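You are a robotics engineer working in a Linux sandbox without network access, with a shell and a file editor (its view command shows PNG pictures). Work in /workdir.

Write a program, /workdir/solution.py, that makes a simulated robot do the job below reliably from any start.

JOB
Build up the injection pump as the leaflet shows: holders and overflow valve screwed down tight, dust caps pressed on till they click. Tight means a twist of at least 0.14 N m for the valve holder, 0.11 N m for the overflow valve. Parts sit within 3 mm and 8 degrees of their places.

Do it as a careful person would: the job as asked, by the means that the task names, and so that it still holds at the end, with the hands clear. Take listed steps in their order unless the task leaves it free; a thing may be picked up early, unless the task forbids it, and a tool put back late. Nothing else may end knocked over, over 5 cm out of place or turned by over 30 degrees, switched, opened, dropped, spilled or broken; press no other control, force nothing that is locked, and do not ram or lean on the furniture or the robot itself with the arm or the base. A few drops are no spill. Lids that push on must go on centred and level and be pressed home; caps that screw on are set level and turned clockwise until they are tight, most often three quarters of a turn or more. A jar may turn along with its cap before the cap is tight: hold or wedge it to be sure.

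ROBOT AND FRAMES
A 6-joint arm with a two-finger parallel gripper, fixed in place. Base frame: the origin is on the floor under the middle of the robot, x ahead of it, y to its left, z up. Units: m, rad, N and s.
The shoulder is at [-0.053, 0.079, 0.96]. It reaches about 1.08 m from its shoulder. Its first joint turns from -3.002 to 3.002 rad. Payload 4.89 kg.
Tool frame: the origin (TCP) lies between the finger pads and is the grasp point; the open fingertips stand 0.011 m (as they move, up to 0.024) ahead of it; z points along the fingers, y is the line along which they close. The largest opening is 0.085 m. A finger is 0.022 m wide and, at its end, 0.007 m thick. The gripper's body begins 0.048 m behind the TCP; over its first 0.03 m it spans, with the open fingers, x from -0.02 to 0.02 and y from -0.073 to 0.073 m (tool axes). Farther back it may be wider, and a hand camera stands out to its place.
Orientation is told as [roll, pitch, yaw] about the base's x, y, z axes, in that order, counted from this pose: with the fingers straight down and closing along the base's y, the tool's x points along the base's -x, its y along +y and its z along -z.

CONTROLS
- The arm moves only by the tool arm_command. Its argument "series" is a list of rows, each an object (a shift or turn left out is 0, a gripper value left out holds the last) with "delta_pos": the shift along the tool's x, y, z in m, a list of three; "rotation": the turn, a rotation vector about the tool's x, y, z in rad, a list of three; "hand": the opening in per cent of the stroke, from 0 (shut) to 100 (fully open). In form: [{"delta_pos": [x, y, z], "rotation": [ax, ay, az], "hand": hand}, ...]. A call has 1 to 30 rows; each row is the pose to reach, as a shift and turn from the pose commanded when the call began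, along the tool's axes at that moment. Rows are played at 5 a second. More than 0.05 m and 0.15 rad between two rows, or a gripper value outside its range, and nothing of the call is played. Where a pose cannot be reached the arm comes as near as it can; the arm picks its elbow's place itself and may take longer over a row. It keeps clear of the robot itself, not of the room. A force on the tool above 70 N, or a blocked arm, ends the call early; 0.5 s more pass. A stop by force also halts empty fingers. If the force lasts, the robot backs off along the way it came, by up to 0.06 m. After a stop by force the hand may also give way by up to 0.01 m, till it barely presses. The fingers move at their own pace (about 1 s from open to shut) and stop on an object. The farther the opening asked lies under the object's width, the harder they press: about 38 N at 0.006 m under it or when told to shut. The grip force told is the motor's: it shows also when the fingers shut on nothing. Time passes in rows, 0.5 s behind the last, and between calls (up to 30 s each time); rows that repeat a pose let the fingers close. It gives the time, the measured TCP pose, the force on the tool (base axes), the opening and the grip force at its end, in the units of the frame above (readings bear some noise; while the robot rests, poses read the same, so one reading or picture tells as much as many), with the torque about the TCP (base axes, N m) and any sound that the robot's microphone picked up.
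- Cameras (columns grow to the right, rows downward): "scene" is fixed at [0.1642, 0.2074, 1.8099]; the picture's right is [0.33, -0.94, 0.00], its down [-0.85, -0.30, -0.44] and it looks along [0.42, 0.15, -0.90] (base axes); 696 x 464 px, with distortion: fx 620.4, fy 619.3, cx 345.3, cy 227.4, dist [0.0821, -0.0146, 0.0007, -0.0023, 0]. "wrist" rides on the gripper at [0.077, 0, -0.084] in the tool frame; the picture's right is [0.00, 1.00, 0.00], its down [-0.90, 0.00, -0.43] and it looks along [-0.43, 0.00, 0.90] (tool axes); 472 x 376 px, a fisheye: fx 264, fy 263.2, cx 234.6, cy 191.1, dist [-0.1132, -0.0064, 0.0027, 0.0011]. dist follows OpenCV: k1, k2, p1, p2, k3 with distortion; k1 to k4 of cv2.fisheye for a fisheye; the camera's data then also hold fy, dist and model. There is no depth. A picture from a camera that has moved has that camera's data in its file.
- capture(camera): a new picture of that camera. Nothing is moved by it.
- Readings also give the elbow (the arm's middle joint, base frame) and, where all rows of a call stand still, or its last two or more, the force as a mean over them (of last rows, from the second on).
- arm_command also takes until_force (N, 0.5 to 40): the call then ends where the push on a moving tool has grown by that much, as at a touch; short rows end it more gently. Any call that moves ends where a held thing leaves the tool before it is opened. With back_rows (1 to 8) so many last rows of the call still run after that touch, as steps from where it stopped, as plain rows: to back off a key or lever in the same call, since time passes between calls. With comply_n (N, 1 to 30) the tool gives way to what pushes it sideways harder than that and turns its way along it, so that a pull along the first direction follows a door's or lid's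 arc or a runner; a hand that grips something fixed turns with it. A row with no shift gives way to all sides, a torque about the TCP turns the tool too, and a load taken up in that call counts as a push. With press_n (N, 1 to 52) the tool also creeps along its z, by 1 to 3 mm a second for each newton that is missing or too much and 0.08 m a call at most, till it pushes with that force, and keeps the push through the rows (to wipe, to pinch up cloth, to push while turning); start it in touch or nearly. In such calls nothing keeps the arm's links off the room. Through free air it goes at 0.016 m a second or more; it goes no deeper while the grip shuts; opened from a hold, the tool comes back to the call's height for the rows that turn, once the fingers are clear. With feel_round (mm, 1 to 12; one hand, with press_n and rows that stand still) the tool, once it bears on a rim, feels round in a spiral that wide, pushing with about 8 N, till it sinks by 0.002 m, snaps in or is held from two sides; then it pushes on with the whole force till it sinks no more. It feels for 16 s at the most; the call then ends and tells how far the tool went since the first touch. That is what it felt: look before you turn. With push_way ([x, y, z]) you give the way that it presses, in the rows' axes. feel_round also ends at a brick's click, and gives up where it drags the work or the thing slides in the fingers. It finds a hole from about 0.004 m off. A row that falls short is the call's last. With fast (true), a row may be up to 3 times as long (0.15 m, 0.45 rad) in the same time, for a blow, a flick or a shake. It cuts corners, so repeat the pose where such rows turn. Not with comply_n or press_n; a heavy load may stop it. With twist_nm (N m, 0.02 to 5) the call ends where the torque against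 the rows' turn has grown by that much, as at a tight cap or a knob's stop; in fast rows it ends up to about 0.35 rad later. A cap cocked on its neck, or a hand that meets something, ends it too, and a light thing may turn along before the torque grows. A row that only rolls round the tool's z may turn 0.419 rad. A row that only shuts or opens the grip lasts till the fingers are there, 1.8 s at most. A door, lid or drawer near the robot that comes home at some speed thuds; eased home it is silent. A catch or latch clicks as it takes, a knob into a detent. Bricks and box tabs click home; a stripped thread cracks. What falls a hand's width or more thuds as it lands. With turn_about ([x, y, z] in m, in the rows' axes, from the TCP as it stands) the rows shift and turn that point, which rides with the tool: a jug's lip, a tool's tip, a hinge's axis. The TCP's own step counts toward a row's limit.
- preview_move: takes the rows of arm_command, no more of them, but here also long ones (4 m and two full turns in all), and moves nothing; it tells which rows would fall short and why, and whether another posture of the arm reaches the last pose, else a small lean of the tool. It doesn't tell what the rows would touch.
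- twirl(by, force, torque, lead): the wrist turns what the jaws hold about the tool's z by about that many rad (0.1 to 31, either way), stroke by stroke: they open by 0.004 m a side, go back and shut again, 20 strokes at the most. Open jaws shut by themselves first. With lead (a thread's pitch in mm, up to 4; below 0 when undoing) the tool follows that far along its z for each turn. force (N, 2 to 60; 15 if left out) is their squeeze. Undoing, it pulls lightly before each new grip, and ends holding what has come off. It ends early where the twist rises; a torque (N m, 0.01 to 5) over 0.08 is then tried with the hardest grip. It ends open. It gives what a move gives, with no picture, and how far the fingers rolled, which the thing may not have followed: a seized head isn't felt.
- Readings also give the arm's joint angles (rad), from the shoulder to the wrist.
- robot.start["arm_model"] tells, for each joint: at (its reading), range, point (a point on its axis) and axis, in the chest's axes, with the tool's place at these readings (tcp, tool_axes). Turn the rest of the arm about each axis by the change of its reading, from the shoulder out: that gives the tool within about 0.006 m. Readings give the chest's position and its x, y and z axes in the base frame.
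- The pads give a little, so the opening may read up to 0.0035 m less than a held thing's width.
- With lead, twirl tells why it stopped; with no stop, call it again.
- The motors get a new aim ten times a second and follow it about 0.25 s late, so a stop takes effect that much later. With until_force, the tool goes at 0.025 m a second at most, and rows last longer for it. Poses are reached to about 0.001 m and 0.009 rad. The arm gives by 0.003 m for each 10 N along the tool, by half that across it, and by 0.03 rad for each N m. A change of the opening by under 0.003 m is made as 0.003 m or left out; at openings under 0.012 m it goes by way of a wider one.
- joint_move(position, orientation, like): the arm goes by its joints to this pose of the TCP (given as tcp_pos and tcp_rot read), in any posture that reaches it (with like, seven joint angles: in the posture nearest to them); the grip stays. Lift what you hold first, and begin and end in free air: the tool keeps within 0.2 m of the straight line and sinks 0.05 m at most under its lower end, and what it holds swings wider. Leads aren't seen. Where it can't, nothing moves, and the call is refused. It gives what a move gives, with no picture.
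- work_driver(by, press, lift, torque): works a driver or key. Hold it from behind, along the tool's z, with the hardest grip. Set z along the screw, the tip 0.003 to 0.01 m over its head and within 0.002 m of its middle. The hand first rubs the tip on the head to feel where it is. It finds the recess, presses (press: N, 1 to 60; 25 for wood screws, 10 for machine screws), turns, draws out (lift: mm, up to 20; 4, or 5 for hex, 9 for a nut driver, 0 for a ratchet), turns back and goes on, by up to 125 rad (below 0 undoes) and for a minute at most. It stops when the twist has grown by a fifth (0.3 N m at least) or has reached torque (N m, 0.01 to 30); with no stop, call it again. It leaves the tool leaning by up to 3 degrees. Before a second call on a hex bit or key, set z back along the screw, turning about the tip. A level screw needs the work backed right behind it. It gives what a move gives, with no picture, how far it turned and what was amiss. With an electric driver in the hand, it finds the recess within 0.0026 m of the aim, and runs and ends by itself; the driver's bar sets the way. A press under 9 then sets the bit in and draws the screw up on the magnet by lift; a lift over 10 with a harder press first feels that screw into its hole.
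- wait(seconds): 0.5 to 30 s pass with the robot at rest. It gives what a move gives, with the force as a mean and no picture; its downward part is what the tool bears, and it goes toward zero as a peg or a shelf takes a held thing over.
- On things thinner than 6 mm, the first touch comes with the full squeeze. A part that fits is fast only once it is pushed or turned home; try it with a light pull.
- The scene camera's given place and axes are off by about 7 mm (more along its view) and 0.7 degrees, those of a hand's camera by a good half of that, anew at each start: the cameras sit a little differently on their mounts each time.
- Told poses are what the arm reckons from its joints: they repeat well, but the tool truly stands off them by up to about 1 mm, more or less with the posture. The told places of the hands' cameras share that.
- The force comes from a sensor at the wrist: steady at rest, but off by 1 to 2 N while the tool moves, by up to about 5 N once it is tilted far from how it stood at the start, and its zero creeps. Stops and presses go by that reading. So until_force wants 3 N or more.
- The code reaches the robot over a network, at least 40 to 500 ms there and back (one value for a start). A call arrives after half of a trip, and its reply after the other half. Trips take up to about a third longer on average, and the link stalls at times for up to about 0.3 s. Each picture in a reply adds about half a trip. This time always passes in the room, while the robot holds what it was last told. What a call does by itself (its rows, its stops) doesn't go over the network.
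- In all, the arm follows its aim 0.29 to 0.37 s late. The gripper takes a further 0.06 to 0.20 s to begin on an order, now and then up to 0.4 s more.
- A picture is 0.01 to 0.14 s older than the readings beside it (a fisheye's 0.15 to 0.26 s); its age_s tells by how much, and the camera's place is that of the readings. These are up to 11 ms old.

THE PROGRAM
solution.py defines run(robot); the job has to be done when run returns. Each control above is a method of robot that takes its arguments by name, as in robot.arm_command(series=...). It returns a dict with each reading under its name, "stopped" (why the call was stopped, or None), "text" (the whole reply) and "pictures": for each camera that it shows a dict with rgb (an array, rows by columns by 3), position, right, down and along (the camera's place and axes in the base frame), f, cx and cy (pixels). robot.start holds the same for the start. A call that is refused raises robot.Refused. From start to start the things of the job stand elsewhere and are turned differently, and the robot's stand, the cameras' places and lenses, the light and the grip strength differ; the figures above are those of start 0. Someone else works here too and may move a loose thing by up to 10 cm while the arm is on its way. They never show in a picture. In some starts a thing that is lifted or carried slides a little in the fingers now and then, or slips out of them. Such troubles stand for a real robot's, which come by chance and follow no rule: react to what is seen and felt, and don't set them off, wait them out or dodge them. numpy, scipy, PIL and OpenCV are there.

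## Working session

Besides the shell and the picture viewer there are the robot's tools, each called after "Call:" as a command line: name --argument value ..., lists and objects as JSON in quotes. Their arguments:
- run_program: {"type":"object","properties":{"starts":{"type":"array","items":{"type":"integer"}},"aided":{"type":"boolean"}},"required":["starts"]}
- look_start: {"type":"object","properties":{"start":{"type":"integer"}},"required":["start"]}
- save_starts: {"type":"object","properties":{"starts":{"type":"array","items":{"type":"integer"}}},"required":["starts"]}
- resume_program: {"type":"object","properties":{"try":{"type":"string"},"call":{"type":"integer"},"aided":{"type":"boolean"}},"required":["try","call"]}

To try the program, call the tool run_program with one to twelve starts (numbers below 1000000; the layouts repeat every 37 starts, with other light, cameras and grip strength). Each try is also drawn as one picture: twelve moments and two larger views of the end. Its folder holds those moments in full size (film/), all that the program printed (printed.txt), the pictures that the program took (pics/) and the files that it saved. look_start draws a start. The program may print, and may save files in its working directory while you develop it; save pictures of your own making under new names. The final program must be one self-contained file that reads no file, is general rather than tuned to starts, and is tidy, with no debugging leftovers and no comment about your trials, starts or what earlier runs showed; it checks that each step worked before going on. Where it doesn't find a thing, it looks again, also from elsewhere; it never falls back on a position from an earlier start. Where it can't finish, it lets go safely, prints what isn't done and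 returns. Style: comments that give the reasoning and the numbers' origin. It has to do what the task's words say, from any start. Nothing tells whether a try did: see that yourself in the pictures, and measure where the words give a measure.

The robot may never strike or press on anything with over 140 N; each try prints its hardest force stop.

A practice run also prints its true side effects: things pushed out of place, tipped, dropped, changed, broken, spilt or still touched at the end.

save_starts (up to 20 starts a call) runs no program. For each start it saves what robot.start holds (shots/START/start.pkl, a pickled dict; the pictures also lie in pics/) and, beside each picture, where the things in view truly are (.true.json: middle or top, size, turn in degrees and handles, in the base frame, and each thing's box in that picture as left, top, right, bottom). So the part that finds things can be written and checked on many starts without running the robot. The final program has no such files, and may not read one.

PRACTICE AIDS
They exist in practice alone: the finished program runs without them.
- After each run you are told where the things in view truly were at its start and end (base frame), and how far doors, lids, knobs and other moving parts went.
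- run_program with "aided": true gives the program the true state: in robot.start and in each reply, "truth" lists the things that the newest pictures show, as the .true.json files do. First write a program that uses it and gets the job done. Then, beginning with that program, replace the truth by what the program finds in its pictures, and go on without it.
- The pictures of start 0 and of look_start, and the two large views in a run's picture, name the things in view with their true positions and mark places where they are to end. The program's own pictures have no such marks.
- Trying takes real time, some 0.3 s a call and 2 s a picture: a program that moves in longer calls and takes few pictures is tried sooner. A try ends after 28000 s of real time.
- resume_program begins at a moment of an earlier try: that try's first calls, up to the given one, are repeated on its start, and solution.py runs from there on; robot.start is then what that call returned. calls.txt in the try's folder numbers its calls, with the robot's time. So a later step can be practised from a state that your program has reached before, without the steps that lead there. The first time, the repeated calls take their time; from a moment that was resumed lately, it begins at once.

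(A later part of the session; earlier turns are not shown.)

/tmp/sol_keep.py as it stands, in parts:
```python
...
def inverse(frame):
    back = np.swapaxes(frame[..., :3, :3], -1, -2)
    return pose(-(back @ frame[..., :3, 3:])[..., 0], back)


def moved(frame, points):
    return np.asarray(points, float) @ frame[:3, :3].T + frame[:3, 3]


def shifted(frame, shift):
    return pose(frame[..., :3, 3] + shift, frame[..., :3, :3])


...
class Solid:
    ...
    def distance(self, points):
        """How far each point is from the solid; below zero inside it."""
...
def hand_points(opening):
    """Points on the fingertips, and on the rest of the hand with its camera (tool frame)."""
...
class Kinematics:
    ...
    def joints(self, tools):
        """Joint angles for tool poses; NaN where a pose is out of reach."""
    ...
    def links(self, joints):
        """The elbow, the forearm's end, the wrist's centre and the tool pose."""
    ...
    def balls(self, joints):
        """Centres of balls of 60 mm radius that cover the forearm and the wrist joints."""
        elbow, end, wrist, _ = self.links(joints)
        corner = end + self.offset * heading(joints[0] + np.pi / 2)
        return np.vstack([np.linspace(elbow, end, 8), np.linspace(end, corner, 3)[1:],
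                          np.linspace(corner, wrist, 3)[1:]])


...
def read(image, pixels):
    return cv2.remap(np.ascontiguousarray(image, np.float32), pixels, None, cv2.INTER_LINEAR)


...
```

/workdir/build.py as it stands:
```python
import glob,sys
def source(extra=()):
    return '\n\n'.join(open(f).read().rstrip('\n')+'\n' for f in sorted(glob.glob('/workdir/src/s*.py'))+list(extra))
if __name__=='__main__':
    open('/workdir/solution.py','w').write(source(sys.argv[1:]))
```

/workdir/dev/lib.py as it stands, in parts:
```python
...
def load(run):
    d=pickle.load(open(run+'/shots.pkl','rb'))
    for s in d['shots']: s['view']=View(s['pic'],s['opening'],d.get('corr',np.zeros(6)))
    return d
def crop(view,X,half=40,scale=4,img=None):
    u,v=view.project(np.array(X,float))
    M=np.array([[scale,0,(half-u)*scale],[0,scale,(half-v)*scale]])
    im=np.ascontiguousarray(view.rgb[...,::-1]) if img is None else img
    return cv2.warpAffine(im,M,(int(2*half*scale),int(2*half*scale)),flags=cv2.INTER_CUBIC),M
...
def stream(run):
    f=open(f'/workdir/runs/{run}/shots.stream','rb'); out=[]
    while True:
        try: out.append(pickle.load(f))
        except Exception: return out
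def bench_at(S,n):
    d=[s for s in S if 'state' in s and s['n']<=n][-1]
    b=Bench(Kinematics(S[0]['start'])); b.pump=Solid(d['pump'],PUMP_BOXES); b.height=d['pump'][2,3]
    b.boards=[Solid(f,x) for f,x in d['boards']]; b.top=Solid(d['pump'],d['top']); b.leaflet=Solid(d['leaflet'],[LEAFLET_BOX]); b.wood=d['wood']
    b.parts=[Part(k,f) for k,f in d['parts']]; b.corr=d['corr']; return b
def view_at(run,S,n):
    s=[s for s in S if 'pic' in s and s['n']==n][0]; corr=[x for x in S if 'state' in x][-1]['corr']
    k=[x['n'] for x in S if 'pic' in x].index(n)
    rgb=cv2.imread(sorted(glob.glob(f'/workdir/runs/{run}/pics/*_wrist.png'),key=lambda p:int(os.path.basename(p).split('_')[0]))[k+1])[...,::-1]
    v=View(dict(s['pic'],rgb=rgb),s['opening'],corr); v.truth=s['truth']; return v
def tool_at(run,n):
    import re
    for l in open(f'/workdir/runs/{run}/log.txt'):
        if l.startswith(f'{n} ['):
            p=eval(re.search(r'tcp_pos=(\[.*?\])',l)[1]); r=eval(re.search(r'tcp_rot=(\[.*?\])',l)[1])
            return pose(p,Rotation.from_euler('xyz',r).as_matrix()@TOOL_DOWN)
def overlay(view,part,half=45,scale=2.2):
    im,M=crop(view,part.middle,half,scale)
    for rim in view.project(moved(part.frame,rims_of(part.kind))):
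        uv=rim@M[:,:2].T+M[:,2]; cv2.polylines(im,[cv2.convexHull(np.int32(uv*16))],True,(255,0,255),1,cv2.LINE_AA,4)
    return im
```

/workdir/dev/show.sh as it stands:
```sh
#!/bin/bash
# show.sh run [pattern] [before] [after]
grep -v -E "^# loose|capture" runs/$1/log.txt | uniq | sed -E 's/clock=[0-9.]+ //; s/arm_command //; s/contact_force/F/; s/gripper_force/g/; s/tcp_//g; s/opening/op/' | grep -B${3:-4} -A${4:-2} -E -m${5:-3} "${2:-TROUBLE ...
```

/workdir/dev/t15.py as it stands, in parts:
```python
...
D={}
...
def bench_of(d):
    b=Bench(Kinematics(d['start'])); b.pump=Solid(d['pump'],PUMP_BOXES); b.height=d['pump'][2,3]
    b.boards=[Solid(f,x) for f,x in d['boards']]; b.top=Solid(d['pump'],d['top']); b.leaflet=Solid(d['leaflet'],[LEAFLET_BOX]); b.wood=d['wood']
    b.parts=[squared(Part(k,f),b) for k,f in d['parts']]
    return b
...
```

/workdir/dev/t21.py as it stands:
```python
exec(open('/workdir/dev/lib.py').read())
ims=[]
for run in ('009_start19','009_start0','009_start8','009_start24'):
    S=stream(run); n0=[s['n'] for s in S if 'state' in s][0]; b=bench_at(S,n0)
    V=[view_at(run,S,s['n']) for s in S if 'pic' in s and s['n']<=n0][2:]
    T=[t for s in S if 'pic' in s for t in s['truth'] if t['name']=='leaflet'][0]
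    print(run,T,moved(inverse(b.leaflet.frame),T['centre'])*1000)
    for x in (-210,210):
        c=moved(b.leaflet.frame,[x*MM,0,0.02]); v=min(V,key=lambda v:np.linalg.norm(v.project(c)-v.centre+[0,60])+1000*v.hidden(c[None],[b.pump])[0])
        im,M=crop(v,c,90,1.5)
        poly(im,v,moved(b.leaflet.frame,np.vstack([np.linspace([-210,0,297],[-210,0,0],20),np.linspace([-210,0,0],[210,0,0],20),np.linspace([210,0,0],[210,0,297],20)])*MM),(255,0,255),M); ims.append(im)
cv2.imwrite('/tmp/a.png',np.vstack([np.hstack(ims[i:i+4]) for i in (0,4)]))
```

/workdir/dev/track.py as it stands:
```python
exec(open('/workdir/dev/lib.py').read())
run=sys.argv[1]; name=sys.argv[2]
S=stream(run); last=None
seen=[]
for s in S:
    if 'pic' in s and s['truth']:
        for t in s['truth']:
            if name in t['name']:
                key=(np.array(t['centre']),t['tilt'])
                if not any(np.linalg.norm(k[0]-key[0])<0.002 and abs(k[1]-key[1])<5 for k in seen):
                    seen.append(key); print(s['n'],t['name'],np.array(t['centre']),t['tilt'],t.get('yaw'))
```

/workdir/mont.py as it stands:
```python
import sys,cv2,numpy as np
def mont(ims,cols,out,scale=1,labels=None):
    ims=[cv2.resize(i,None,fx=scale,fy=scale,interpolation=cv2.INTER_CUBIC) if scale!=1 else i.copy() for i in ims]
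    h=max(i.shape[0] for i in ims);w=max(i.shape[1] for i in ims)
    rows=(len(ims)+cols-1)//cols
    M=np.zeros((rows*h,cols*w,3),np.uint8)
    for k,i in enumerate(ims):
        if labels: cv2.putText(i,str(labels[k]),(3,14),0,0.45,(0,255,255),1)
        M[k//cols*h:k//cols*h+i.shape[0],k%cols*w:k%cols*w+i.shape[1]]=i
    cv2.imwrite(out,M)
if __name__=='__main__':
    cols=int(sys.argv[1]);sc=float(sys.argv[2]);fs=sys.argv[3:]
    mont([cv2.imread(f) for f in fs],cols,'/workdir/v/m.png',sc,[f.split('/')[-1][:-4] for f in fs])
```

```bash
cd /workdir && export OMP_NUM_THREADS=1 OPENBLAS_NUM_THREADS=1 && sed -n '718,760p' runs/009_start24/log.txt | uniq | cut -c1-260 | head -20; tail -8 runs/009_start24/log.txt | cut -c1-300; python3 dev/track.py 009_start24 overflow; python3 dev/track.py 009_start24 holder; ls runs/009_start24/film
```

```text
533 [1492] arm_command [(23, None), 5.0] -> clock=1505.8 tcp_pos=[0.71, 0.0581, 0.7668] tcp_rot=[-0.002, -0.525, 0.81] contact_force=[1.6, -0.1, 0.1] opening=0.034 gripper_force=0.0
534 [1494] arm_command [(1, 13.0)] -> clock=1508.3 tcp_pos=[0.7101, 0.0581, 0.7669] tcp_rot=[0.0, -0.516, 0.808] contact_force=[1.1, -0.3, 0.3] opening=0.0221 gripper_force=33.4
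535 [1495] arm_command [(3, None)] -> clock=1510.0 tcp_pos=[0.7099, 0.0582, 0.8173] tcp_rot=[0.0, -0.516, 0.808] contact_force=[1.2, -0.3, -1.4] opening=0.0221 gripper_force=33.2
536 [1496] capture ['wrist'] -> 
# TROUBLE no free way to the next pose
537 [1499] arm_command [(3, None)] -> clock=1512.6 tcp_pos=[0.7089, 0.0575, 0.8669] tcp_rot=[0.0, -0.516, 0.808] contact_force=[1.4, -0.5, -1.0] opening=0.0221 gripper_force=33.3
# TROUBLE no free way to the next pose
538 [1501] arm_command [(3, None)] -> clock=1514.6 tcp_pos=[0.7094, 0.0578, 0.9169] tcp_rot=[0.0, -0.516, 0.808] contact_force=[1.1, -0.4, -1.4] opening=0.0221 gripper_force=33.6
# TROUBLE no free way to the next pose
539 [1503] arm_command [(3, None)] -> clock=1516.6 tcp_pos=[0.7094, 0.0579, 0.9674] tcp_rot=[0.0, -0.516, 0.808] contact_force=[1.0, -0.1, -0.7] opening=0.0221 gripper_force=33.0
# TROUBLE no free way to the next pose
540 [1521] arm_command [(3, 30.0)] -> clock=1527.3 tcp_pos=[0.7089, 0.0576, 1.0394] tcp_rot=[-0.002, -0.518, 0.808] contact_force=[0.7, -0.7, -0.5] opening=0.0309 gripper_force=0.1 heard=thud
# TROUBLE no free way to the next pose
# TROUBLE no free way to the next pose
# TROUBLE no free way to the next pose
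# TROUBLE no free way to the next pose
# TROUBLE no free way to the next pose
# TROUBLE no free way to the next pose
# TROUBLE no free way to the next pose
540 [1521] arm_command [(3, 30.0)] -> clock=1527.3 tcp_pos=[0.7089, 0.0576, 1.0394] tcp_rot=[-0.002, -0.518, 0.808] contact_force=[0.7, -0.7, -0.5] opening=0.0309 gripper_force=0.1 heard=thud
2 valve holder [0.575 0.11  0.752] 90 -10.0
2 valve holder [ 0.648 -0.099  0.762] 90 -179.0
2 valve holder [ 0.728 -0.236  0.752] 90 13.0
2 valve holder [ 0.527 -0.137  0.752] 90 130.0
304 valve holder [ 0.647 -0.099  0.811] 90 -179.0
307 valve holder [ 0.762 -0.146  0.804] 1 150.0
309 valve holder [ 0.762 -0.146  0.763] 0 150.0
324 valve holder [ 0.762 -0.146  0.813] 0 150.0
326 valve holder [0.857 0.183 0.921] 0 -105.0
334 valve holder [0.856 0.183 0.877] 0 -104.0
352 valve holder [0.856 0.183 0.87 ] 0 62.0
362 valve holder [0.575 0.11  0.802] 90 -10.0
365 valve holder [0.646 0.132 0.802] 0 30.0
367 valve holder [0.647 0.132 0.763] 0 30.0
382 valve holder [0.647 0.133 0.813] 0 30.0
384 valve holder [0.844 0.136 0.923] 0 135.0
392 valve holder [0.844 0.136 0.878] 0 136.0
410 valve holder [0.844 0.136 0.87 ] 0 -94.0
420 valve holder [ 0.729 -0.236  0.802] 90 13.0
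423 valve holder [ 0.762 -0.145  0.802] 1 60.0
442 valve holder [0.832 0.091 0.923] 0 136.0
450 valve holder [0.833 0.09  0.878] 0 136.0
468 valve holder [0.832 0.09  0.87 ] 0 -94.0
478 valve holder [ 0.528 -0.137  0.801] 90 131.0
481 valve holder [0.621 0.117 0.803] 1 90.0
483 valve holder [0.622 0.118 0.763] 0 90.0
498 valve holder [0.622 0.117 0.813] 0 89.0
500 valve holder [0.82  0.045 0.924] 1 -164.0
508 valve holder [0.821 0.043 0.878] 1 -164.0
526 valve holder [0.82  0.043 0.87 ] 0 -32.0
00_0s.png
01_44s.png
02_95s.png
03_159s.png
04_219s.png
05_317s.png
06_441s.png
07_617s.png
08_877s.png
09_1112s.png
10_1350s.png
11_1528s.png
```

View /workdir/runs/009_start24/film.png

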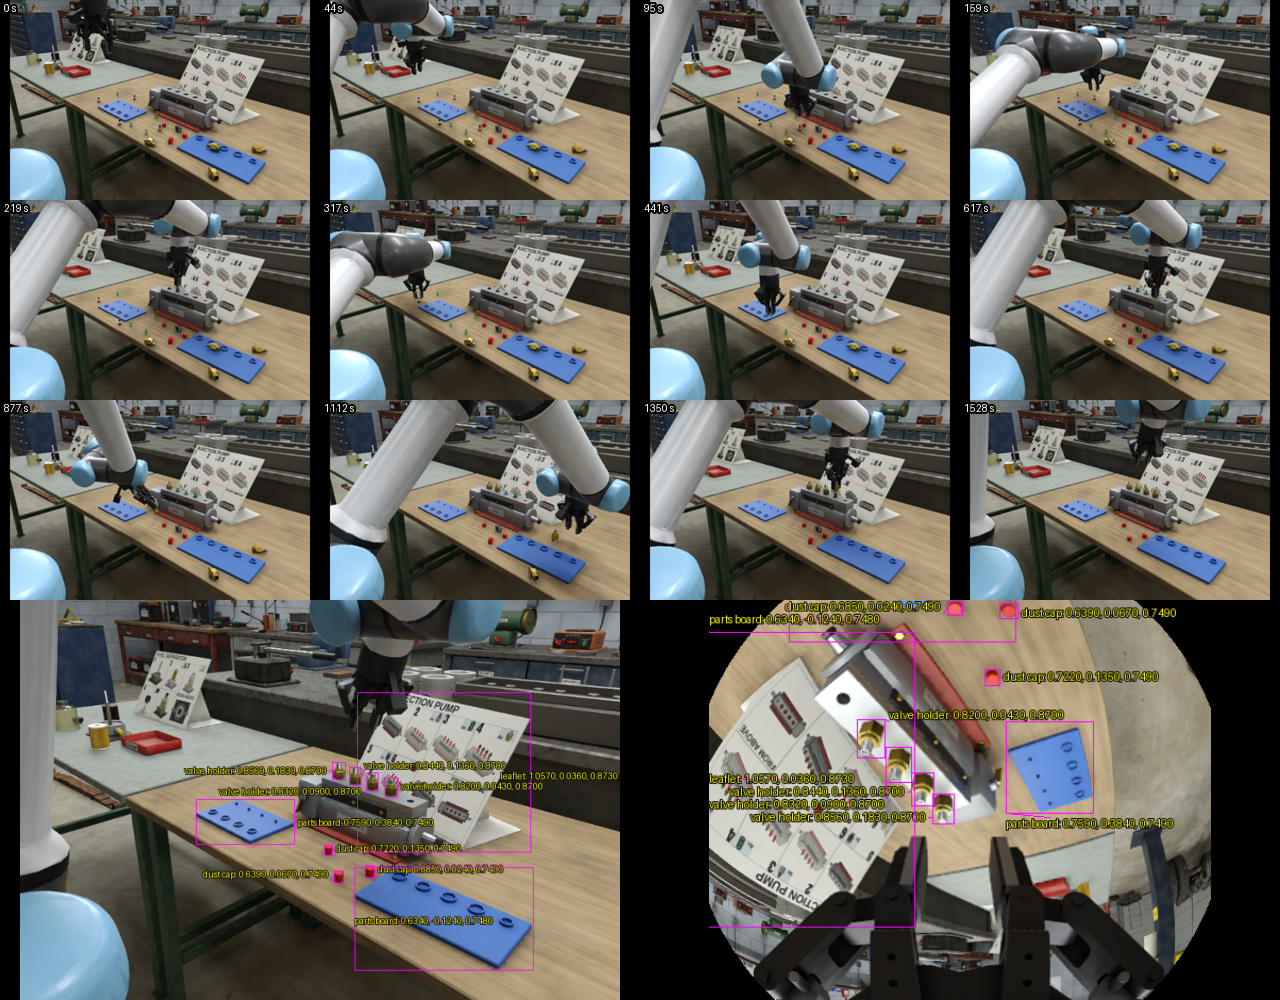

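```bash
cd /workdir && export OMP_NUM_THREADS=1 OPENBLAS_NUM_THREADS=1 && for r in 009_start0 009_start8 009_start19 009_start24; do echo == $r; bash dev/show.sh $r "TROUBLE.*(slipped|did not close)" 7 6 4; done 2>&1 | cut -c1-190
```

```text
== 009_start0
544 [1497] [(23, 33.9)] -> pos=[0.482, -0.0971, 0.845] rot=[0.138, 0.878, -2.637] F=[0.7, -2.1, 0.5] op=0.0338 g=0.2
545 [1499] [(2, 33.9)] -> pos=[0.4808, -0.0976, 0.8492] rot=[-0.002, 0.916, -2.826] F=[0.7, -2.1, 0.9] op=0.0338 g=0.1
546 [1501] [(3, None)] -> pos=[0.4804, -0.0967, 0.8152] rot=[-0.002, 0.916, -2.824] F=[0.7, -2.1, 1.6] op=0.0338 g=0.1
# has_moved overflow known 1.00 here 0.71 max 0.71 [-0.5 -0.5  0. ]
548 [1505] [(23, None), 5.0] -> pos=[0.4807, -0.0977, 0.7754] rot=[0.0, 0.916, -2.833] F=[-0.4, -2.0, 1.3] op=0.0338 g=0.1 out of reach, approached as far as the arm can=row 1
549 [1507] [(1, 13.0)] -> pos=[0.4806, -0.0975, 0.7759] rot=[0.014, 0.92, -2.82] F=[0.6, -1.6, 5.5] op=0.0171 g=18.0
550 [1509] [(3, None)] -> stopped=stopped in row 3: the held thing left the tool; the commanded pose is now the measured one pos=[0.4804, -0.0978, 0.813] rot=[0.009, 0.92, -2.
# TROUBLE the overflow valve slipped out of the fingers
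552 [1510] [(3, None)] -> pos=[0.4803, -0.0975, 0.863] rot=[0.011, 0.92, -2.824] F=[0.7, -1.8, 0.9] op=0.0137 g=0.0
553 [1512] [(9, 30.0)] -> pos=[0.4384, -0.141, 0.9443] rot=[0.0, 0.002, -2.356] F=[-0.1, -0.7, -0.7] op=0.0296 g=0.2
555 [1514] [(6, 30.0)] -> pos=[0.5844, -0.0825, 0.8966] rot=[-0.003, 0.0, -1.965] F=[-1.0, -0.9, -0.2] op=0.0296 g=0.0
557 [1519] [(5, 30.0)] -> pos=[0.4776, -0.1541, 0.8503] rot=[-0.002, 0.002, -1.967] F=[-0.1, -0.9, 0.0] op=0.0296 g=0.1
558 [1521] [(3, None)] -> pos=[0.4772, -0.1547, 0.808] rot=[0.003, -0.007, -1.958] F=[-0.3, -0.8, 0.3] op=0.0296 g=0.1
560 [1525] [(13, 30.0)] -> pos=[0.5206, -0.1063, 0.8506] rot=[0.007, -0.26, -0.785] F=[0.0, -1.8, 0.3] op=0.0296 g=0.0
== 009_start8
480 [1227] [(17, 39.7)] -> pos=[0.6094, -0.1419, 0.8499] rot=[-0.005, -0.78, -1.704] F=[0.4, -0.4, -0.8] op=0.0399 g=0.1
481 [1227] [(2, None)] -> pos=[0.6081, -0.1425, 0.8281] rot=[-0.004, -0.789, -1.704] F=[0.5, 0.2, -0.1] op=0.0399 g=0.2
# has_moved holder known 1.00 here 0.62 max 0.62 [-0.5  0.   0. ]
483 [1231] [(23, None), 5.0] -> pos=[0.6094, -0.1427, 0.7784] rot=[0.007, -0.787, -1.721] F=[0.5, 0.2, -0.2] op=0.0399 g=0.0
484 [1232] [(1, 18.0)] -> pos=[0.6095, -0.1427, 0.7786] rot=[0.007, -0.779, -1.721] F=[0.4, 0.3, -0.7] op=0.0275 g=25.8
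485 [1233] [(3, None)] -> stopped=stopped in row 3: the held thing left the tool; the commanded pose is now the measured one pos=[0.6092, -0.1417, 0.8281] rot=[0.005, -0.778, 
# inhand holder err [ 35.  -16.3  34.4] tilt 90 exp 90 open 0.0181
# TROUBLE the valve holder slipped out of the fingers
487 [1234] [(3, None)] -> pos=[0.609, -0.1421, 0.8782] rot=[0.005, -0.778, -1.719] F=[0.2, -0.3, -0.7] op=0.0181 g=0.2
488 [1235] [(7, 30.0)] -> pos=[0.5869, -0.1973, 0.9446] rot=[-0.002, -0.004, -1.961] F=[0.1, 0.7, -0.3] op=0.03 g=0.1
490 [1237] [(5, 30.0)] -> pos=[0.6998, -0.0876, 0.8976] rot=[0.001, 0.0, -1.574] F=[-0.3, 0.3, 0.2] op=0.03 g=0.1
492 [1241] [(6, 30.0)] -> pos=[0.5922, -0.2176, 0.85] rot=[0.003, 0.002, -1.574] F=[0.4, 1.0, 0.0] op=0.03 g=0.1
493 [1242] [(2, None)] -> pos=[0.5915, -0.2187, 0.8217] rot=[0.003, 0.0, -1.566] F=[0.7, 0.5, 0.5] op=0.03 g=0.2
495 [1245] [(9, 30.0)] -> pos=[0.6089, -0.1655, 0.8505] rot=[-0.003, -0.255, -0.787] F=[0.2, 0.6, -0.3] op=0.03 g=0.1
== 009_start19
== 009_start24
```

```bash
cd /workdir && export OMP_NUM_THREADS=1 OPENBLAS_NUM_THREADS=1 && sed -i "/T=\[t for s in S/d; /print(run,T/d" dev/t21.py && python3 dev/t21.py; python3 - <<'EOF'
import json,glob,numpy as np
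for s in (0,8,19,24):
    for f in glob.glob(f'/workdir/shots/{s}/pics/*scene.true.json')+glob.glob(f'/workdir/shots/{s}/*scene.true.json'):
        d=json.load(open(f)); 
        for t in (d if isinstance(d,list) else d.get('things',d)):
            if 'leaf' in str(t.get('name')) or 'pump' in str(t.get('name')): print(s,t)
EOF
```

```text
(no output)
```

View /tmp/a.png

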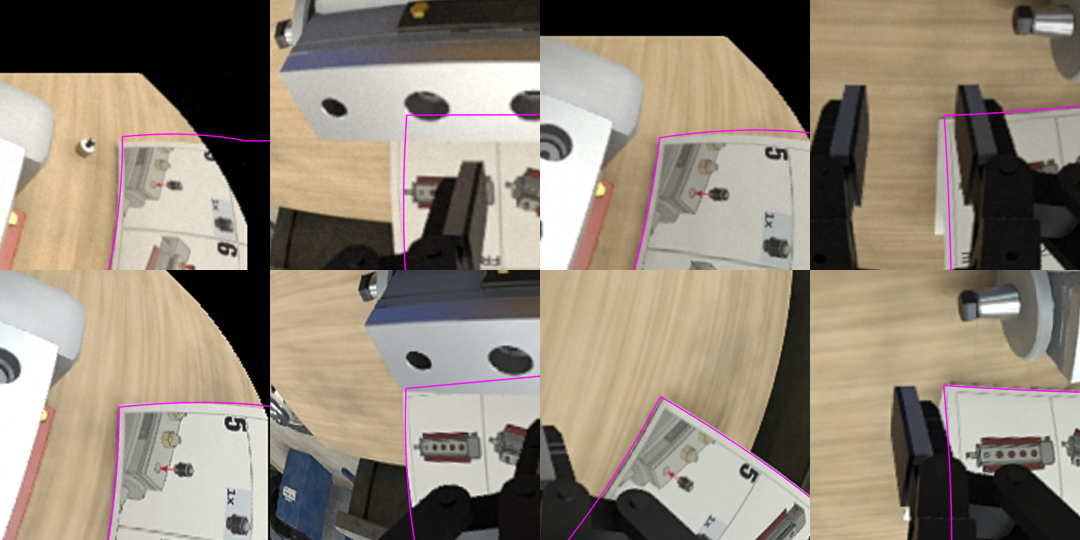

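```bash
cd /workdir && export OMP_NUM_THREADS=1 OPENBLAS_NUM_THREADS=1 && grep -c TROUBLE runs/009_*/log.txt; grep TROUBLE runs/009_start{0,8,19}/log.txt | uniq -c | cut -c1-160;  for r in 009_start19; do echo == $r; bash dev/show.sh $r "held thing left" 5 4 4; done 2>&1 | cut -c1-190; python3 dev/track.py 009_start19 "delivery valve"; ls shots/19 shots/19/* | head
```

```text
runs/009_start0/log.txt:31
runs/009_start19/log.txt:10
runs/009_start24/log.txt:30
runs/009_start8/log.txt:3
      1 runs/009_start0/log.txt:# TROUBLE no free way to the next pose
      1 runs/009_start0/log.txt:# TROUBLE the overflow valve slipped out of the fingers
     29 runs/009_start0/log.txt:# TROUBLE no free way to the next pose
      1 runs/009_start8/log.txt:# TROUBLE the valve holder slipped out of the fingers
      1 runs/009_start8/log.txt:# TROUBLE no free way to the next pose
      1 runs/009_start8/log.txt:# TROUBLE the dust cap did not go in
      1 runs/009_start19/log.txt:# TROUBLE the arm did not get to its goal (stopped in row 9: the held thing left the tool; the commanded pose is now the measur
      1 runs/009_start19/log.txt:# TROUBLE a delivery valve is no longer where it was
      1 runs/009_start19/log.txt:# TROUBLE there is no room to take a delivery valve
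      1 runs/009_start19/log.txt:# TROUBLE a delivery valve is no longer where it was
      3 runs/009_start19/log.txt:# TROUBLE there is no room to take a delivery valve
      1 runs/009_start19/log.txt:# TROUBLE the arm did not get to its goal (stopped in row 13: the held thing left the tool; the commanded pose is now the measu
      2 runs/009_start19/log.txt:# TROUBLE the dust cap did not go in
== 009_start19
# has_moved valve known 1.00 here 0.82 max 0.82 [ 0. -1.  0.]
123 [257] [(22, None), 5.0] -> pos=[0.5883, 0.4655, 0.7855] rot=[-0.002, 0.0, 0.52] F=[0.4, -0.2, 0.5] op=0.0189 g=0.0
124 [259] [(1, 0.6)] -> pos=[0.5883, 0.4654, 0.7855] rot=[0.0, 0.0, 0.52] F=[0.9, -0.1, 0.0] op=0.0067 g=42.2
125 [262] [(3, None)] -> pos=[0.5888, 0.4654, 0.8362] rot=[-0.002, 0.0, 0.52] F=[0.0, 0.0, -0.5] op=0.0067 g=42.1
# inhand valve err [ 0.5 -0.4 -0.7] tilt 1 exp 0 open 0.0067
127 [266] [(13, None)] -> stopped=stopped in row 9: the held thing left the tool; the commanded pose is now the measured one pos=[0.7091, 0.3141, 0.9049] rot=[0.007, -0.002, 1
# TROUBLE the arm did not get to its goal (stopped in row 9: the held thing left the tool; the commanded pose is now the measured one)
128 [268] [(3, None)] -> pos=[0.7094, 0.3139, 0.9555] rot=[0.005, -0.002, 1.011] F=[0.5, -0.6, -0.5] op=0.0 g=34.4
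129 [270] [(3, 30.0)] -> pos=[0.7515, 0.3574, 0.9426] rot=[0.002, 0.0, 0.786] F=[1.1, -0.7, -0.3] op=0.03 g=0.0
131 [272] [(5, 30.0)] -> pos=[0.6064, 0.3396, 0.8975] rot=[0.0, -0.002, 0.786] F=[1.1, -0.8, 0.2] op=0.03 g=0.0
133 [278] [(1, None)] -> pos=[0.6066, 0.3396, 0.9164] rot=[0.0, -0.002, 0.786] F=[0.6, -0.2, -0.2] op=0.03 g=0.1
--
# has_moved valve known 1.00 here 0.68 max 0.68 [0.5 0.  0. ]
253 [552] [(22, None), 5.0] -> pos=[0.6099, 0.4398, 0.769] rot=[-0.269, 0.0, 1.442] F=[0.4, 0.0, -0.2] op=0.0267 g=0.0
254 [553] [(1, 8.8)] -> pos=[0.6099, 0.4398, 0.7691] rot=[-0.269, 0.0, 1.442] F=[0.6, -0.4, 0.0] op=0.0149 g=26.3
255 [554] [(3, None)] -> pos=[0.6094, 0.4398, 0.8196] rot=[-0.269, 0.0, 1.442] F=[0.4, -0.3, -0.8] op=0.0149 g=25.9
# inhand valve err [-0.3 -0.8 -0.5] tilt 92 exp 90 open 0.0149
257 [559] [(22, None)] -> stopped=stopped in row 13: the held thing left the tool; the commanded pose is now the measured one pos=[0.6375, 0.3896, 0.8467] rot=[-0.035, -0.162,
# TROUBLE the arm did not get to its goal (stopped in row 13: the held thing left the tool; the commanded pose is now the measured one)
258 [560] [(3, None)] -> pos=[0.6375, 0.3897, 0.8966] rot=[-0.035, -0.164, 0.012] F=[0.6, -0.5, 0.2] op=0.0084 g=0.1
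259 [561] [(3, 30.0)] -> pos=[0.6978, 0.3895, 0.9441] rot=[-0.002, 0.005, -0.002] F=[0.8, 0.1, -0.4] op=0.0305 g=0.1
261 [564] [(5, 30.0)] -> pos=[0.5833, 0.301, 0.8959] rot=[0.0, -0.007, -0.002] F=[1.5, 0.0, -0.1] op=0.0305 g=0.1
263 [572] [(7, 30.0)] -> pos=[0.7289, 0.4417, 0.8494] rot=[0.004, 0.001, 0.394] F=[0.3, -0.4, -0.2] op=0.0305 g=0.0
2 delivery valve [0.915 0.381 0.755] 0 -95.0
2 delivery valve [0.589 0.465 0.755] 0 -7.0
2 delivery valve [0.677 0.318 0.755] 0 54.0
2 delivery valve [0.602 0.585 0.755] 0 90.0
53 delivery valve [0.677 0.319 0.805] 1 54.0
55 delivery valve [0.791 0.261 0.899] 1 120.0
58 delivery valve [0.791 0.261 0.853] 0 120.0
77 delivery valve [0.915 0.382 0.805] 0 -95.0
80 delivery valve [0.682 0.278 0.795] 0 -95.0
82 delivery valve [0.682 0.278 0.755] 0 -95.0
97 delivery valve [0.682 0.278 0.805] 0 -95.0
99 delivery valve [0.783 0.214 0.898] 1 -29.0
107 delivery valve [0.783 0.214 0.853] 0 -29.0
126 delivery valve [0.589 0.465 0.806] 1 -7.0
130 delivery valve [0.618 0.446 0.747] 91 173.0
151 delivery valve [0.601 0.585 0.805] 1 90.0
153 delivery valve [0.774 0.166 0.898] 1 126.0
161 delivery valve [0.776 0.167 0.857] 1 126.0
170 delivery valve [0.775 0.167 0.853] 0 125.0
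256 delivery valve [0.617 0.446 0.798] 92 172.0
260 delivery valve [0.667 0.415 0.757] 90 92.0
275 delivery valve [0.667 0.415 0.807] 90 93.0
278 delivery valve [0.665 0.301 0.787] 90 -45.0
280 delivery valve [0.665 0.3   0.747] 90 -45.0
296 delivery valve [0.665 0.301 0.798] 90 -45.0
299 delivery valve [ 0.708 -0.071  0.795] 1 -180.0
301 delivery valve [ 0.708 -0.071  0.755] 1 -179.0
316 delivery valve [ 0.707 -0.071  0.804] 0 179.0
318 delivery valve [0.768 0.119 0.896] 0 -86.0
326 delivery valve [0.768 0.119 0.853] 0 -85.0
shots/19/start.pkl

shots/19:
pics
start.pkl

shots/19/pics:
000_scene.json
000_scene.png
000_scene.true.json
```

```bash
cd /workdir && export OMP_NUM_THREADS=1 OPENBLAS_NUM_THREADS=1 && cat dev/t20.py; cat dev/t15.py | head -40; grep -h -A12 "^# grip" runs/009_*/log.txt | grep -E "^# grip|\(1, [0-9.]+\)\] " | sed -E 's/^# grip ([a-z]+) .* ([0-9.]+) ([0-9.]+) \[.*/\1 \2/; s/.*opening=([0-9.]+) gripper_force=([0-9.]+).*/   \1 \2/' | paste -sd' ' | sed -E 's/ (valve|spring|holder|cap|overflow)/\n\1/g' | awk '{printf "%s %.1f %.1f\n",$1,$2*1000,$(NF-1)*1000}' | sort | uniq -c | awk '{printf "%s:%s->%s(%s) ",$2,$3,$4,$1}'
```

```text
exec(open('/workdir/dev/lib.py').read())
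run='009_start19'; S=stream(run); ims=[]
N=[s['n'] for s in S if 'pic' in s]
seen=[]
for s in S:
    if 'state' in s:
        b=bench_at(S,s['n'])
        for p in b.parts:
            loc=moved(inverse(b.pump.frame),p.middle)
            if loc[1]>0.09 and all(np.linalg.norm(p.middle-q)>0.02 for q in seen):
                seen.append(p.middle); print(s['n'],p.kind,(loc*1000).round(),(moved(inverse(b.leaflet.frame),p.middle)*1000).round())
                V=[view_at(run,S,n) for n in N if n<=s['n']][-(2 if s['n']>60 else 12):]
                v=min(V,key=lambda v:np.linalg.norm(v.project(p.middle)-v.centre))
                ims.append(overlay(v,p,70,2))
print(b.top.boxes*1000)
cv2.imwrite('/tmp/a.png',np.vstack([np.hstack((ims+[ims[0]*0]*8)[i:i+4]) for i in (0,4)]))
exec(open('/workdir/dev/lib.py').read())
D={}
for k in '01': D.update(pickle.load(open('/workdir/dev/benches%s.pkl'%k,'rb')))
def bench_of(d):
    b=Bench(Kinematics(d['start'])); b.pump=Solid(d['pump'],PUMP_BOXES); b.height=d['pump'][2,3]
    b.boards=[Solid(f,x) for f,x in d['boards']]; b.top=Solid(d['pump'],d['top']); b.leaflet=Solid(d['leaflet'],[LEAFLET_BOX]); b.wood=d['wood']
    b.parts=[squared(Part(k,f),b) for k,f in d['parts']]
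    return b
if __name__=='__main__':
  for r in sorted(D)[int(sys.argv[1])::2]:
    b=bench_of(D[r]); txt=[]; t0=time.time()
    for kind in ('valve','spring','holder','overflow','cap'):
        for p in [p for p in b.parts if p.kind==kind]:
            t=time.time(); g=choose_grip(b,p,[]); t=time.time()-t
            tilt=angle_between(p.axis,UP)/DEG
            if g is None: txt.append(f'{kind[0]}{tilt:.0f}:NONE({t:.0f}s)')
            elif g.up is None:
                if g.cost>1: txt.append(f'{kind[0]}:D{g.cost:.1f}')
            else:
                rp=resting_place(b,g.held,g.up,g.width+0.01,g.tool)
                mode='S' if abs(g.held.axis@g.up)>0.9 else 'E' if g.width==p.length and kind!='cap' else 'L'
                txt.append(f'{kind[0]}{tilt:.0f}:{mode}{g.cost:.1f}/{angle_between(g.tool[:3,2],-UP)/DEG:.0f}{"u" if g.tool[2,0]>0 else "d"}{angle_between(g.up,-UP)/DEG:.0f}'+('' if rp is not None else '!NOSPOT'))
            b.parts.remove(p)
    print(r[9:],f'{time.time()-t0:.0f}s',' '.join(txt))
cap:17.0->16.7(10) cap:17.0->16.8(6) cap:17.0->17.1(1) holder:24.0->23.9(8) holder:24.0->24.0(4) holder:24.0->24.1(4) holder:27.7->0.0(1) holder:27.7->27.5(14) holder:27.7->27.7(4) overflow:19.0->18.6(1) overflow:19.0->18.9(2) overflow:21.9->17.1(1) overflow:21.9->21.9(1) overflow:21.9->22.0(1) overflow:21.9->22.1(2) spring:10.5->0.0(1) spring:10.5->10.3(2) spring:10.5->10.5(8) spring:10.5->10.6(4) spring:10.5->10.7(1) spring:10.5->10.8(3) spring:10.5->10.9(2) valve:14.8->14.0(1) valve:14.8->14.7(2) valve:14.8->14.9(3) valve:14.8->15.0(1) valve:6.6->6.7(9) valve:6.6->6.8(8) 
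```

```bash
cd /workdir && export OMP_NUM_THREADS=1 OPENBLAS_NUM_THREADS=1 && cat > dev/t22.py <<'EOF'
exec(open('/workdir/dev/lib.py').read())
run=sys.argv[1]; n=int(sys.argv[2]); kind=sys.argv[3]; k=int(sys.argv[4]) if len(sys.argv)>4 else 3
S=stream(run); b=bench_at(S,n)
N=[s['n'] for s in S if 'pic' in s]
V=[view_at(run,S,m) for m in [m for m in N if m<=n][-k:]+[m for m in N if m>n][:1]]
t=V[k-1].tool[:3,3]
p=min([p for p in b.parts if p.kind==kind],key=lambda p:np.linalg.norm(p.middle-t)); print(p.middle,p.axis,p.frame[:3,0])
cv2.imwrite('/tmp/a.png',np.vstack([np.hstack([overlay(v,p,55,2.6) for v in V]),np.hstack([crop(v,p.middle,55,2.6)[0] for v in V])]))
EOF
python3 dev/t22.py 009_start0 548 overflow; grep -B12 -A1 "^544 " runs/009_start0/log.txt | grep "#"
```

```text
[ 0.5027 -0.09    0.749 ] [-0.9511 -0.309   0.    ] [-0. -0. -1.]
# top holder 3 35.3 want 35.0
# MOUNTED holder 3 clock 1429.5
# loose cccco
# inspected overflow [ 0.5027 -0.09    0.749 ] tilt 90
# grip overflow 6.063197623324582 [-0.6088 -0.     -0.7934] [ 0.7545  0.2452 -0.6088] 0.021939953810623556 0.033939953810623556 [0. 0. 1.]
```

View /tmp/a.png

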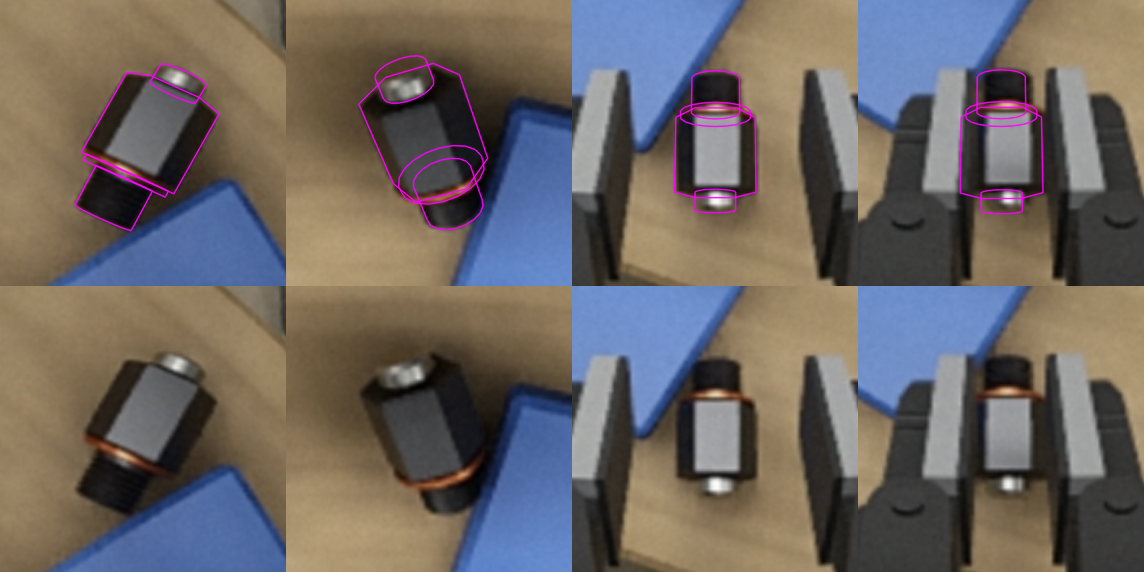

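```bash
cd /workdir && export OMP_NUM_THREADS=1 OPENBLAS_NUM_THREADS=1 && grep -E "^ *54[5-9]" runs/009_start0/calls.txt | cut -c1-400; grep -h "out of reach" runs/00[5-9]*/log.txt | cut -c1-250 | head -20; cat > /tmp/t.py <<'EOF'
exec(open('/workdir/dev/lib.py').read())
run='009_start0'; S=stream(run); b=bench_at(S,548); K=b.kinematics
print(K.limits, K.base,K.upper,K.fore,K.offset,K.knuckle,K.tool)
for n in (546,548):
    t=tool_at(run,n); j=K.joints(t); body=moved(t,hand_points(0.034)[1]); balls=K.balls(j)
    print(j, 'own',np.linalg.norm(body[::5,None]-balls[:8],axis=-1).min()-.06, K.links(j)[:3])
t=shifted(t,-0.01*UP); print(K.joints(t))
print(S[0]['start']['arm_model']['range'])
EOF
python3 /tmp/t.py
```

```text
545 1448.3 s arm_command
546 1449.9 s arm_command
547 1450.2 s capture
548 1454.7 s arm_command
549 1457.2 s arm_command
548 [1505] arm_command [(23, None), 5.0] -> clock=1454.7 tcp_pos=[0.4807, -0.0977, 0.7754] tcp_rot=[0.0, 0.916, -2.833] contact_force=[-0.4, -2.0, 1.3] opening=0.0338 gripper_force=0.1 out of reach, approached as far as the arm can=row 16 (row 16: th
[[-2.8871  2.8871]
 [-1.5781  1.8748]
 [ 0.18    2.7823]
 [-1.0719  4.6848]
 [ 0.35    2.7916]
 [-2.9743  2.9743]] [ 0.06   -0.0001  0.9599] 0.42497196435707196 0.3919916963394484 0.13399928653292997 0.09990532015943865 0.24208110622771215
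[-1.0719  0.5247  2.7664  3.5187  0.6753  1.8607] own 0.11682580097386083 (array([ 0.1618, -0.187 ,  1.3277]), array([ 0.1339, -0.1358,  0.9401]), array([ 0.2981, -0.1571,  0.9626]))
[-1.0712  0.7745  2.7417  3.7586  0.6781  1.8783] own 0.1164140395245786 (array([ 0.2024, -0.261 ,  1.2637]), array([ 0.1337, -0.1351,  0.8988]), array([ 0.2978, -0.156 ,  0.9228]))
[-1.0712  0.8296  2.7316  3.8036  0.6781  1.8783]
[[-2.96706, 2.96706], [-1.65806, 1.95477], [0.0, 0.0], [0.03491, 2.86234], [-1.15192, 4.76475], [-2.96706, 2.96706], [-3.05433, 3.05433]]
```

```bash
cd /workdir && grep -h "out of reach" runs/00[5-9]*/log.txt | cut -c170-600; cat runs/010_start8/log.txt | cut -c1-330 | tail -12; cat runs/009_start8/printed.txt; grep -h "^# insert" runs/009_*/log.txt | awk '{print $3,$NF}' | sort | awk '{a[$1]=a[$1]" "$2} END{for(k in a)print k,a[k]}'
```

```text
ipper_force=0.1 out of reach, approached as far as the arm can=row 16 (row 16: the arm would meet the robot's body; short by 0.004 m and 0.0 rad)
valve holder 4: the valve holder slipped out of the fingers
valve holder 4: no free way to the next pose
dust cap 2: the dust cap did not go in
The pump is built up.
real 1901 cpu 61 rss 276
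cap  -0.0 -0.1 -0.1 0.1 0.1 0.1 0.3 0.4 0.4 10.0 10.1 10.2 10.2 10.2 10.3 10.5 10.6 10.7 11.0 11.1 11.2 11.4 11.7 12.0 3.0 3.2 9.2 9.2 9.3 9.4 9.5 9.5 9.5 9.7 9.9 9.9 9.9 9.9
overflow  -0.9 -1.3 -1.8
holder  -0.6 -0.9 -1.2 -1.2 -1.2 -1.3 -1.4 -1.5 -1.5 -1.6 -1.6 -1.7 -2.0 -2.1 -2.1 -2.4
spring  -0.0 -0.1 -0.1 -0.1 -0.2 -1.0 0.0 0.1 0.1 0.1 0.1 0.2 0.2 0.2 0.3 0.3
valve  -0.0 -0.1 -0.9 -1.0 0.0 0.1 0.1 0.1 0.2 0.3 0.4 0.8 1.1 3.2 3.6 3.7cat: runs/010_start8/log.txt: No such file or directory
```

```bash
cd /workdir && export OMP_NUM_THREADS=1 OPENBLAS_NUM_THREADS=1 && python3 - <<'EOF'
import json,glob,numpy as np
np.set_printoptions(precision=0,suppress=True)
first=True
for s in range(37):
    T=[]
    for f in glob.glob(f'/workdir/shots/{s}/pics/*.true.json'):
        d=json.load(open(f)); T+=d if isinstance(d,list) else d['things']
    if first: print(set(t['name'] for t in T), T[0]); first=False
    pump=[t for t in T if 'pump' in t['name']]; leaf=[t for t in T if 'leaf' in t['name']]
    if s<3: print(pump,leaf)
EOF
python3 - <<'EOF'
import sys
sys.argv=['x','9']
exec(open('/workdir/dev/t15.py').read().split("if __name__")[0])
for r in sorted(D):
    b=bench_of(D[r]); print(r, 'leaflet',(moved(inverse(b.pump.frame),b.leaflet.frame[:3,3])*1000).round(),(b.top.boxes[0,:2]*1000).round().ravel(),[(p.kind[0],*(moved(inverse(b.pump.frame),p.middle)[:2]*1000).round(),round(b.leaflet.distance(p.middle)*1000)) for p in b.parts if moved(inverse(b.pump.frame),p.middle)[1]>0.05])
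EOF
```

```text
{'delivery spring', 'dust cap', 'delivery valve', 'valve holder'} {'name': 'delivery valve', 'centre': [0.566, 0.436, 0.755], 'size': [0.015, 0.015, 0.03], 'yaw': -146.0, 'tilt': 0, 'foot_top_z': [0.74, 0.77], 'box': [251, 292, 258, 304]}
[] []
[] []
[] []
runs/006_start1 leaflet [-38. 148.   0.] [-588.  609. -270.  450.] []
runs/006_start5 leaflet [ 20. 212.   0.] [-585.  609. -270.  450.] []
runs/007_start0 leaflet [ 25. 104.   0.] [-591.  609. -270.  450.] [('c', np.float64(376.0), np.float64(69.0), 149)]
runs/007_start10 leaflet [-79. 128.   0.] [-591.  609. -270.  450.] []
runs/007_start11 leaflet [99. 97.  0.] [-588.  609. -270.  450.] [('s', np.float64(-231.0), np.float64(62.0), 138), ('v', np.float64(-147.0), np.float64(76.0), 65)]
runs/007_start13 leaflet [-121.  147.    0.] [-588.  609. -270.  450.] []
runs/007_start15 leaflet [-48. 138.   0.] [-588.  609. -270.  450.] [('v', np.float64(-349.0), np.float64(74.0), 141), ('v', np.float64(-315.0), np.float64(68.0), 126)]
runs/007_start16 leaflet [149. 132.   0.] [-588.  609. -270.  450.] [('c', np.float64(257.0), np.float64(53.0), 96)]
runs/007_start2 leaflet [-62. 182.   0.] [-588.  609. -270.  450.] []
runs/007_start3 leaflet [-48. 138.   0.] [-588.  609. -270.  450.] [('v', np.float64(-281.0), np.float64(61.0), 108)]
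runs/007_start4 leaflet [-108.  174.    0.] [-591.  609. -270.  450.] [('s', np.float64(-250.0), np.float64(59.0), 106)]
runs/007_start7 leaflet [ 6. 96.  0.] [-588.  609. -270.  450.] [('c', np.float64(316.0), np.float64(51.0), 125)]
runs/007_start8 leaflet [ 57. 156.   0.] [-588.  609. -270.  450.] []
runs/007_start9 leaflet [ 26. 112.   0.] [-588.  609. -273.  450.] [('c', np.float64(252.0), np.float64(52.0), 51), ('s', np.float64(-217.0), np.float64(67.0), 67)]
```

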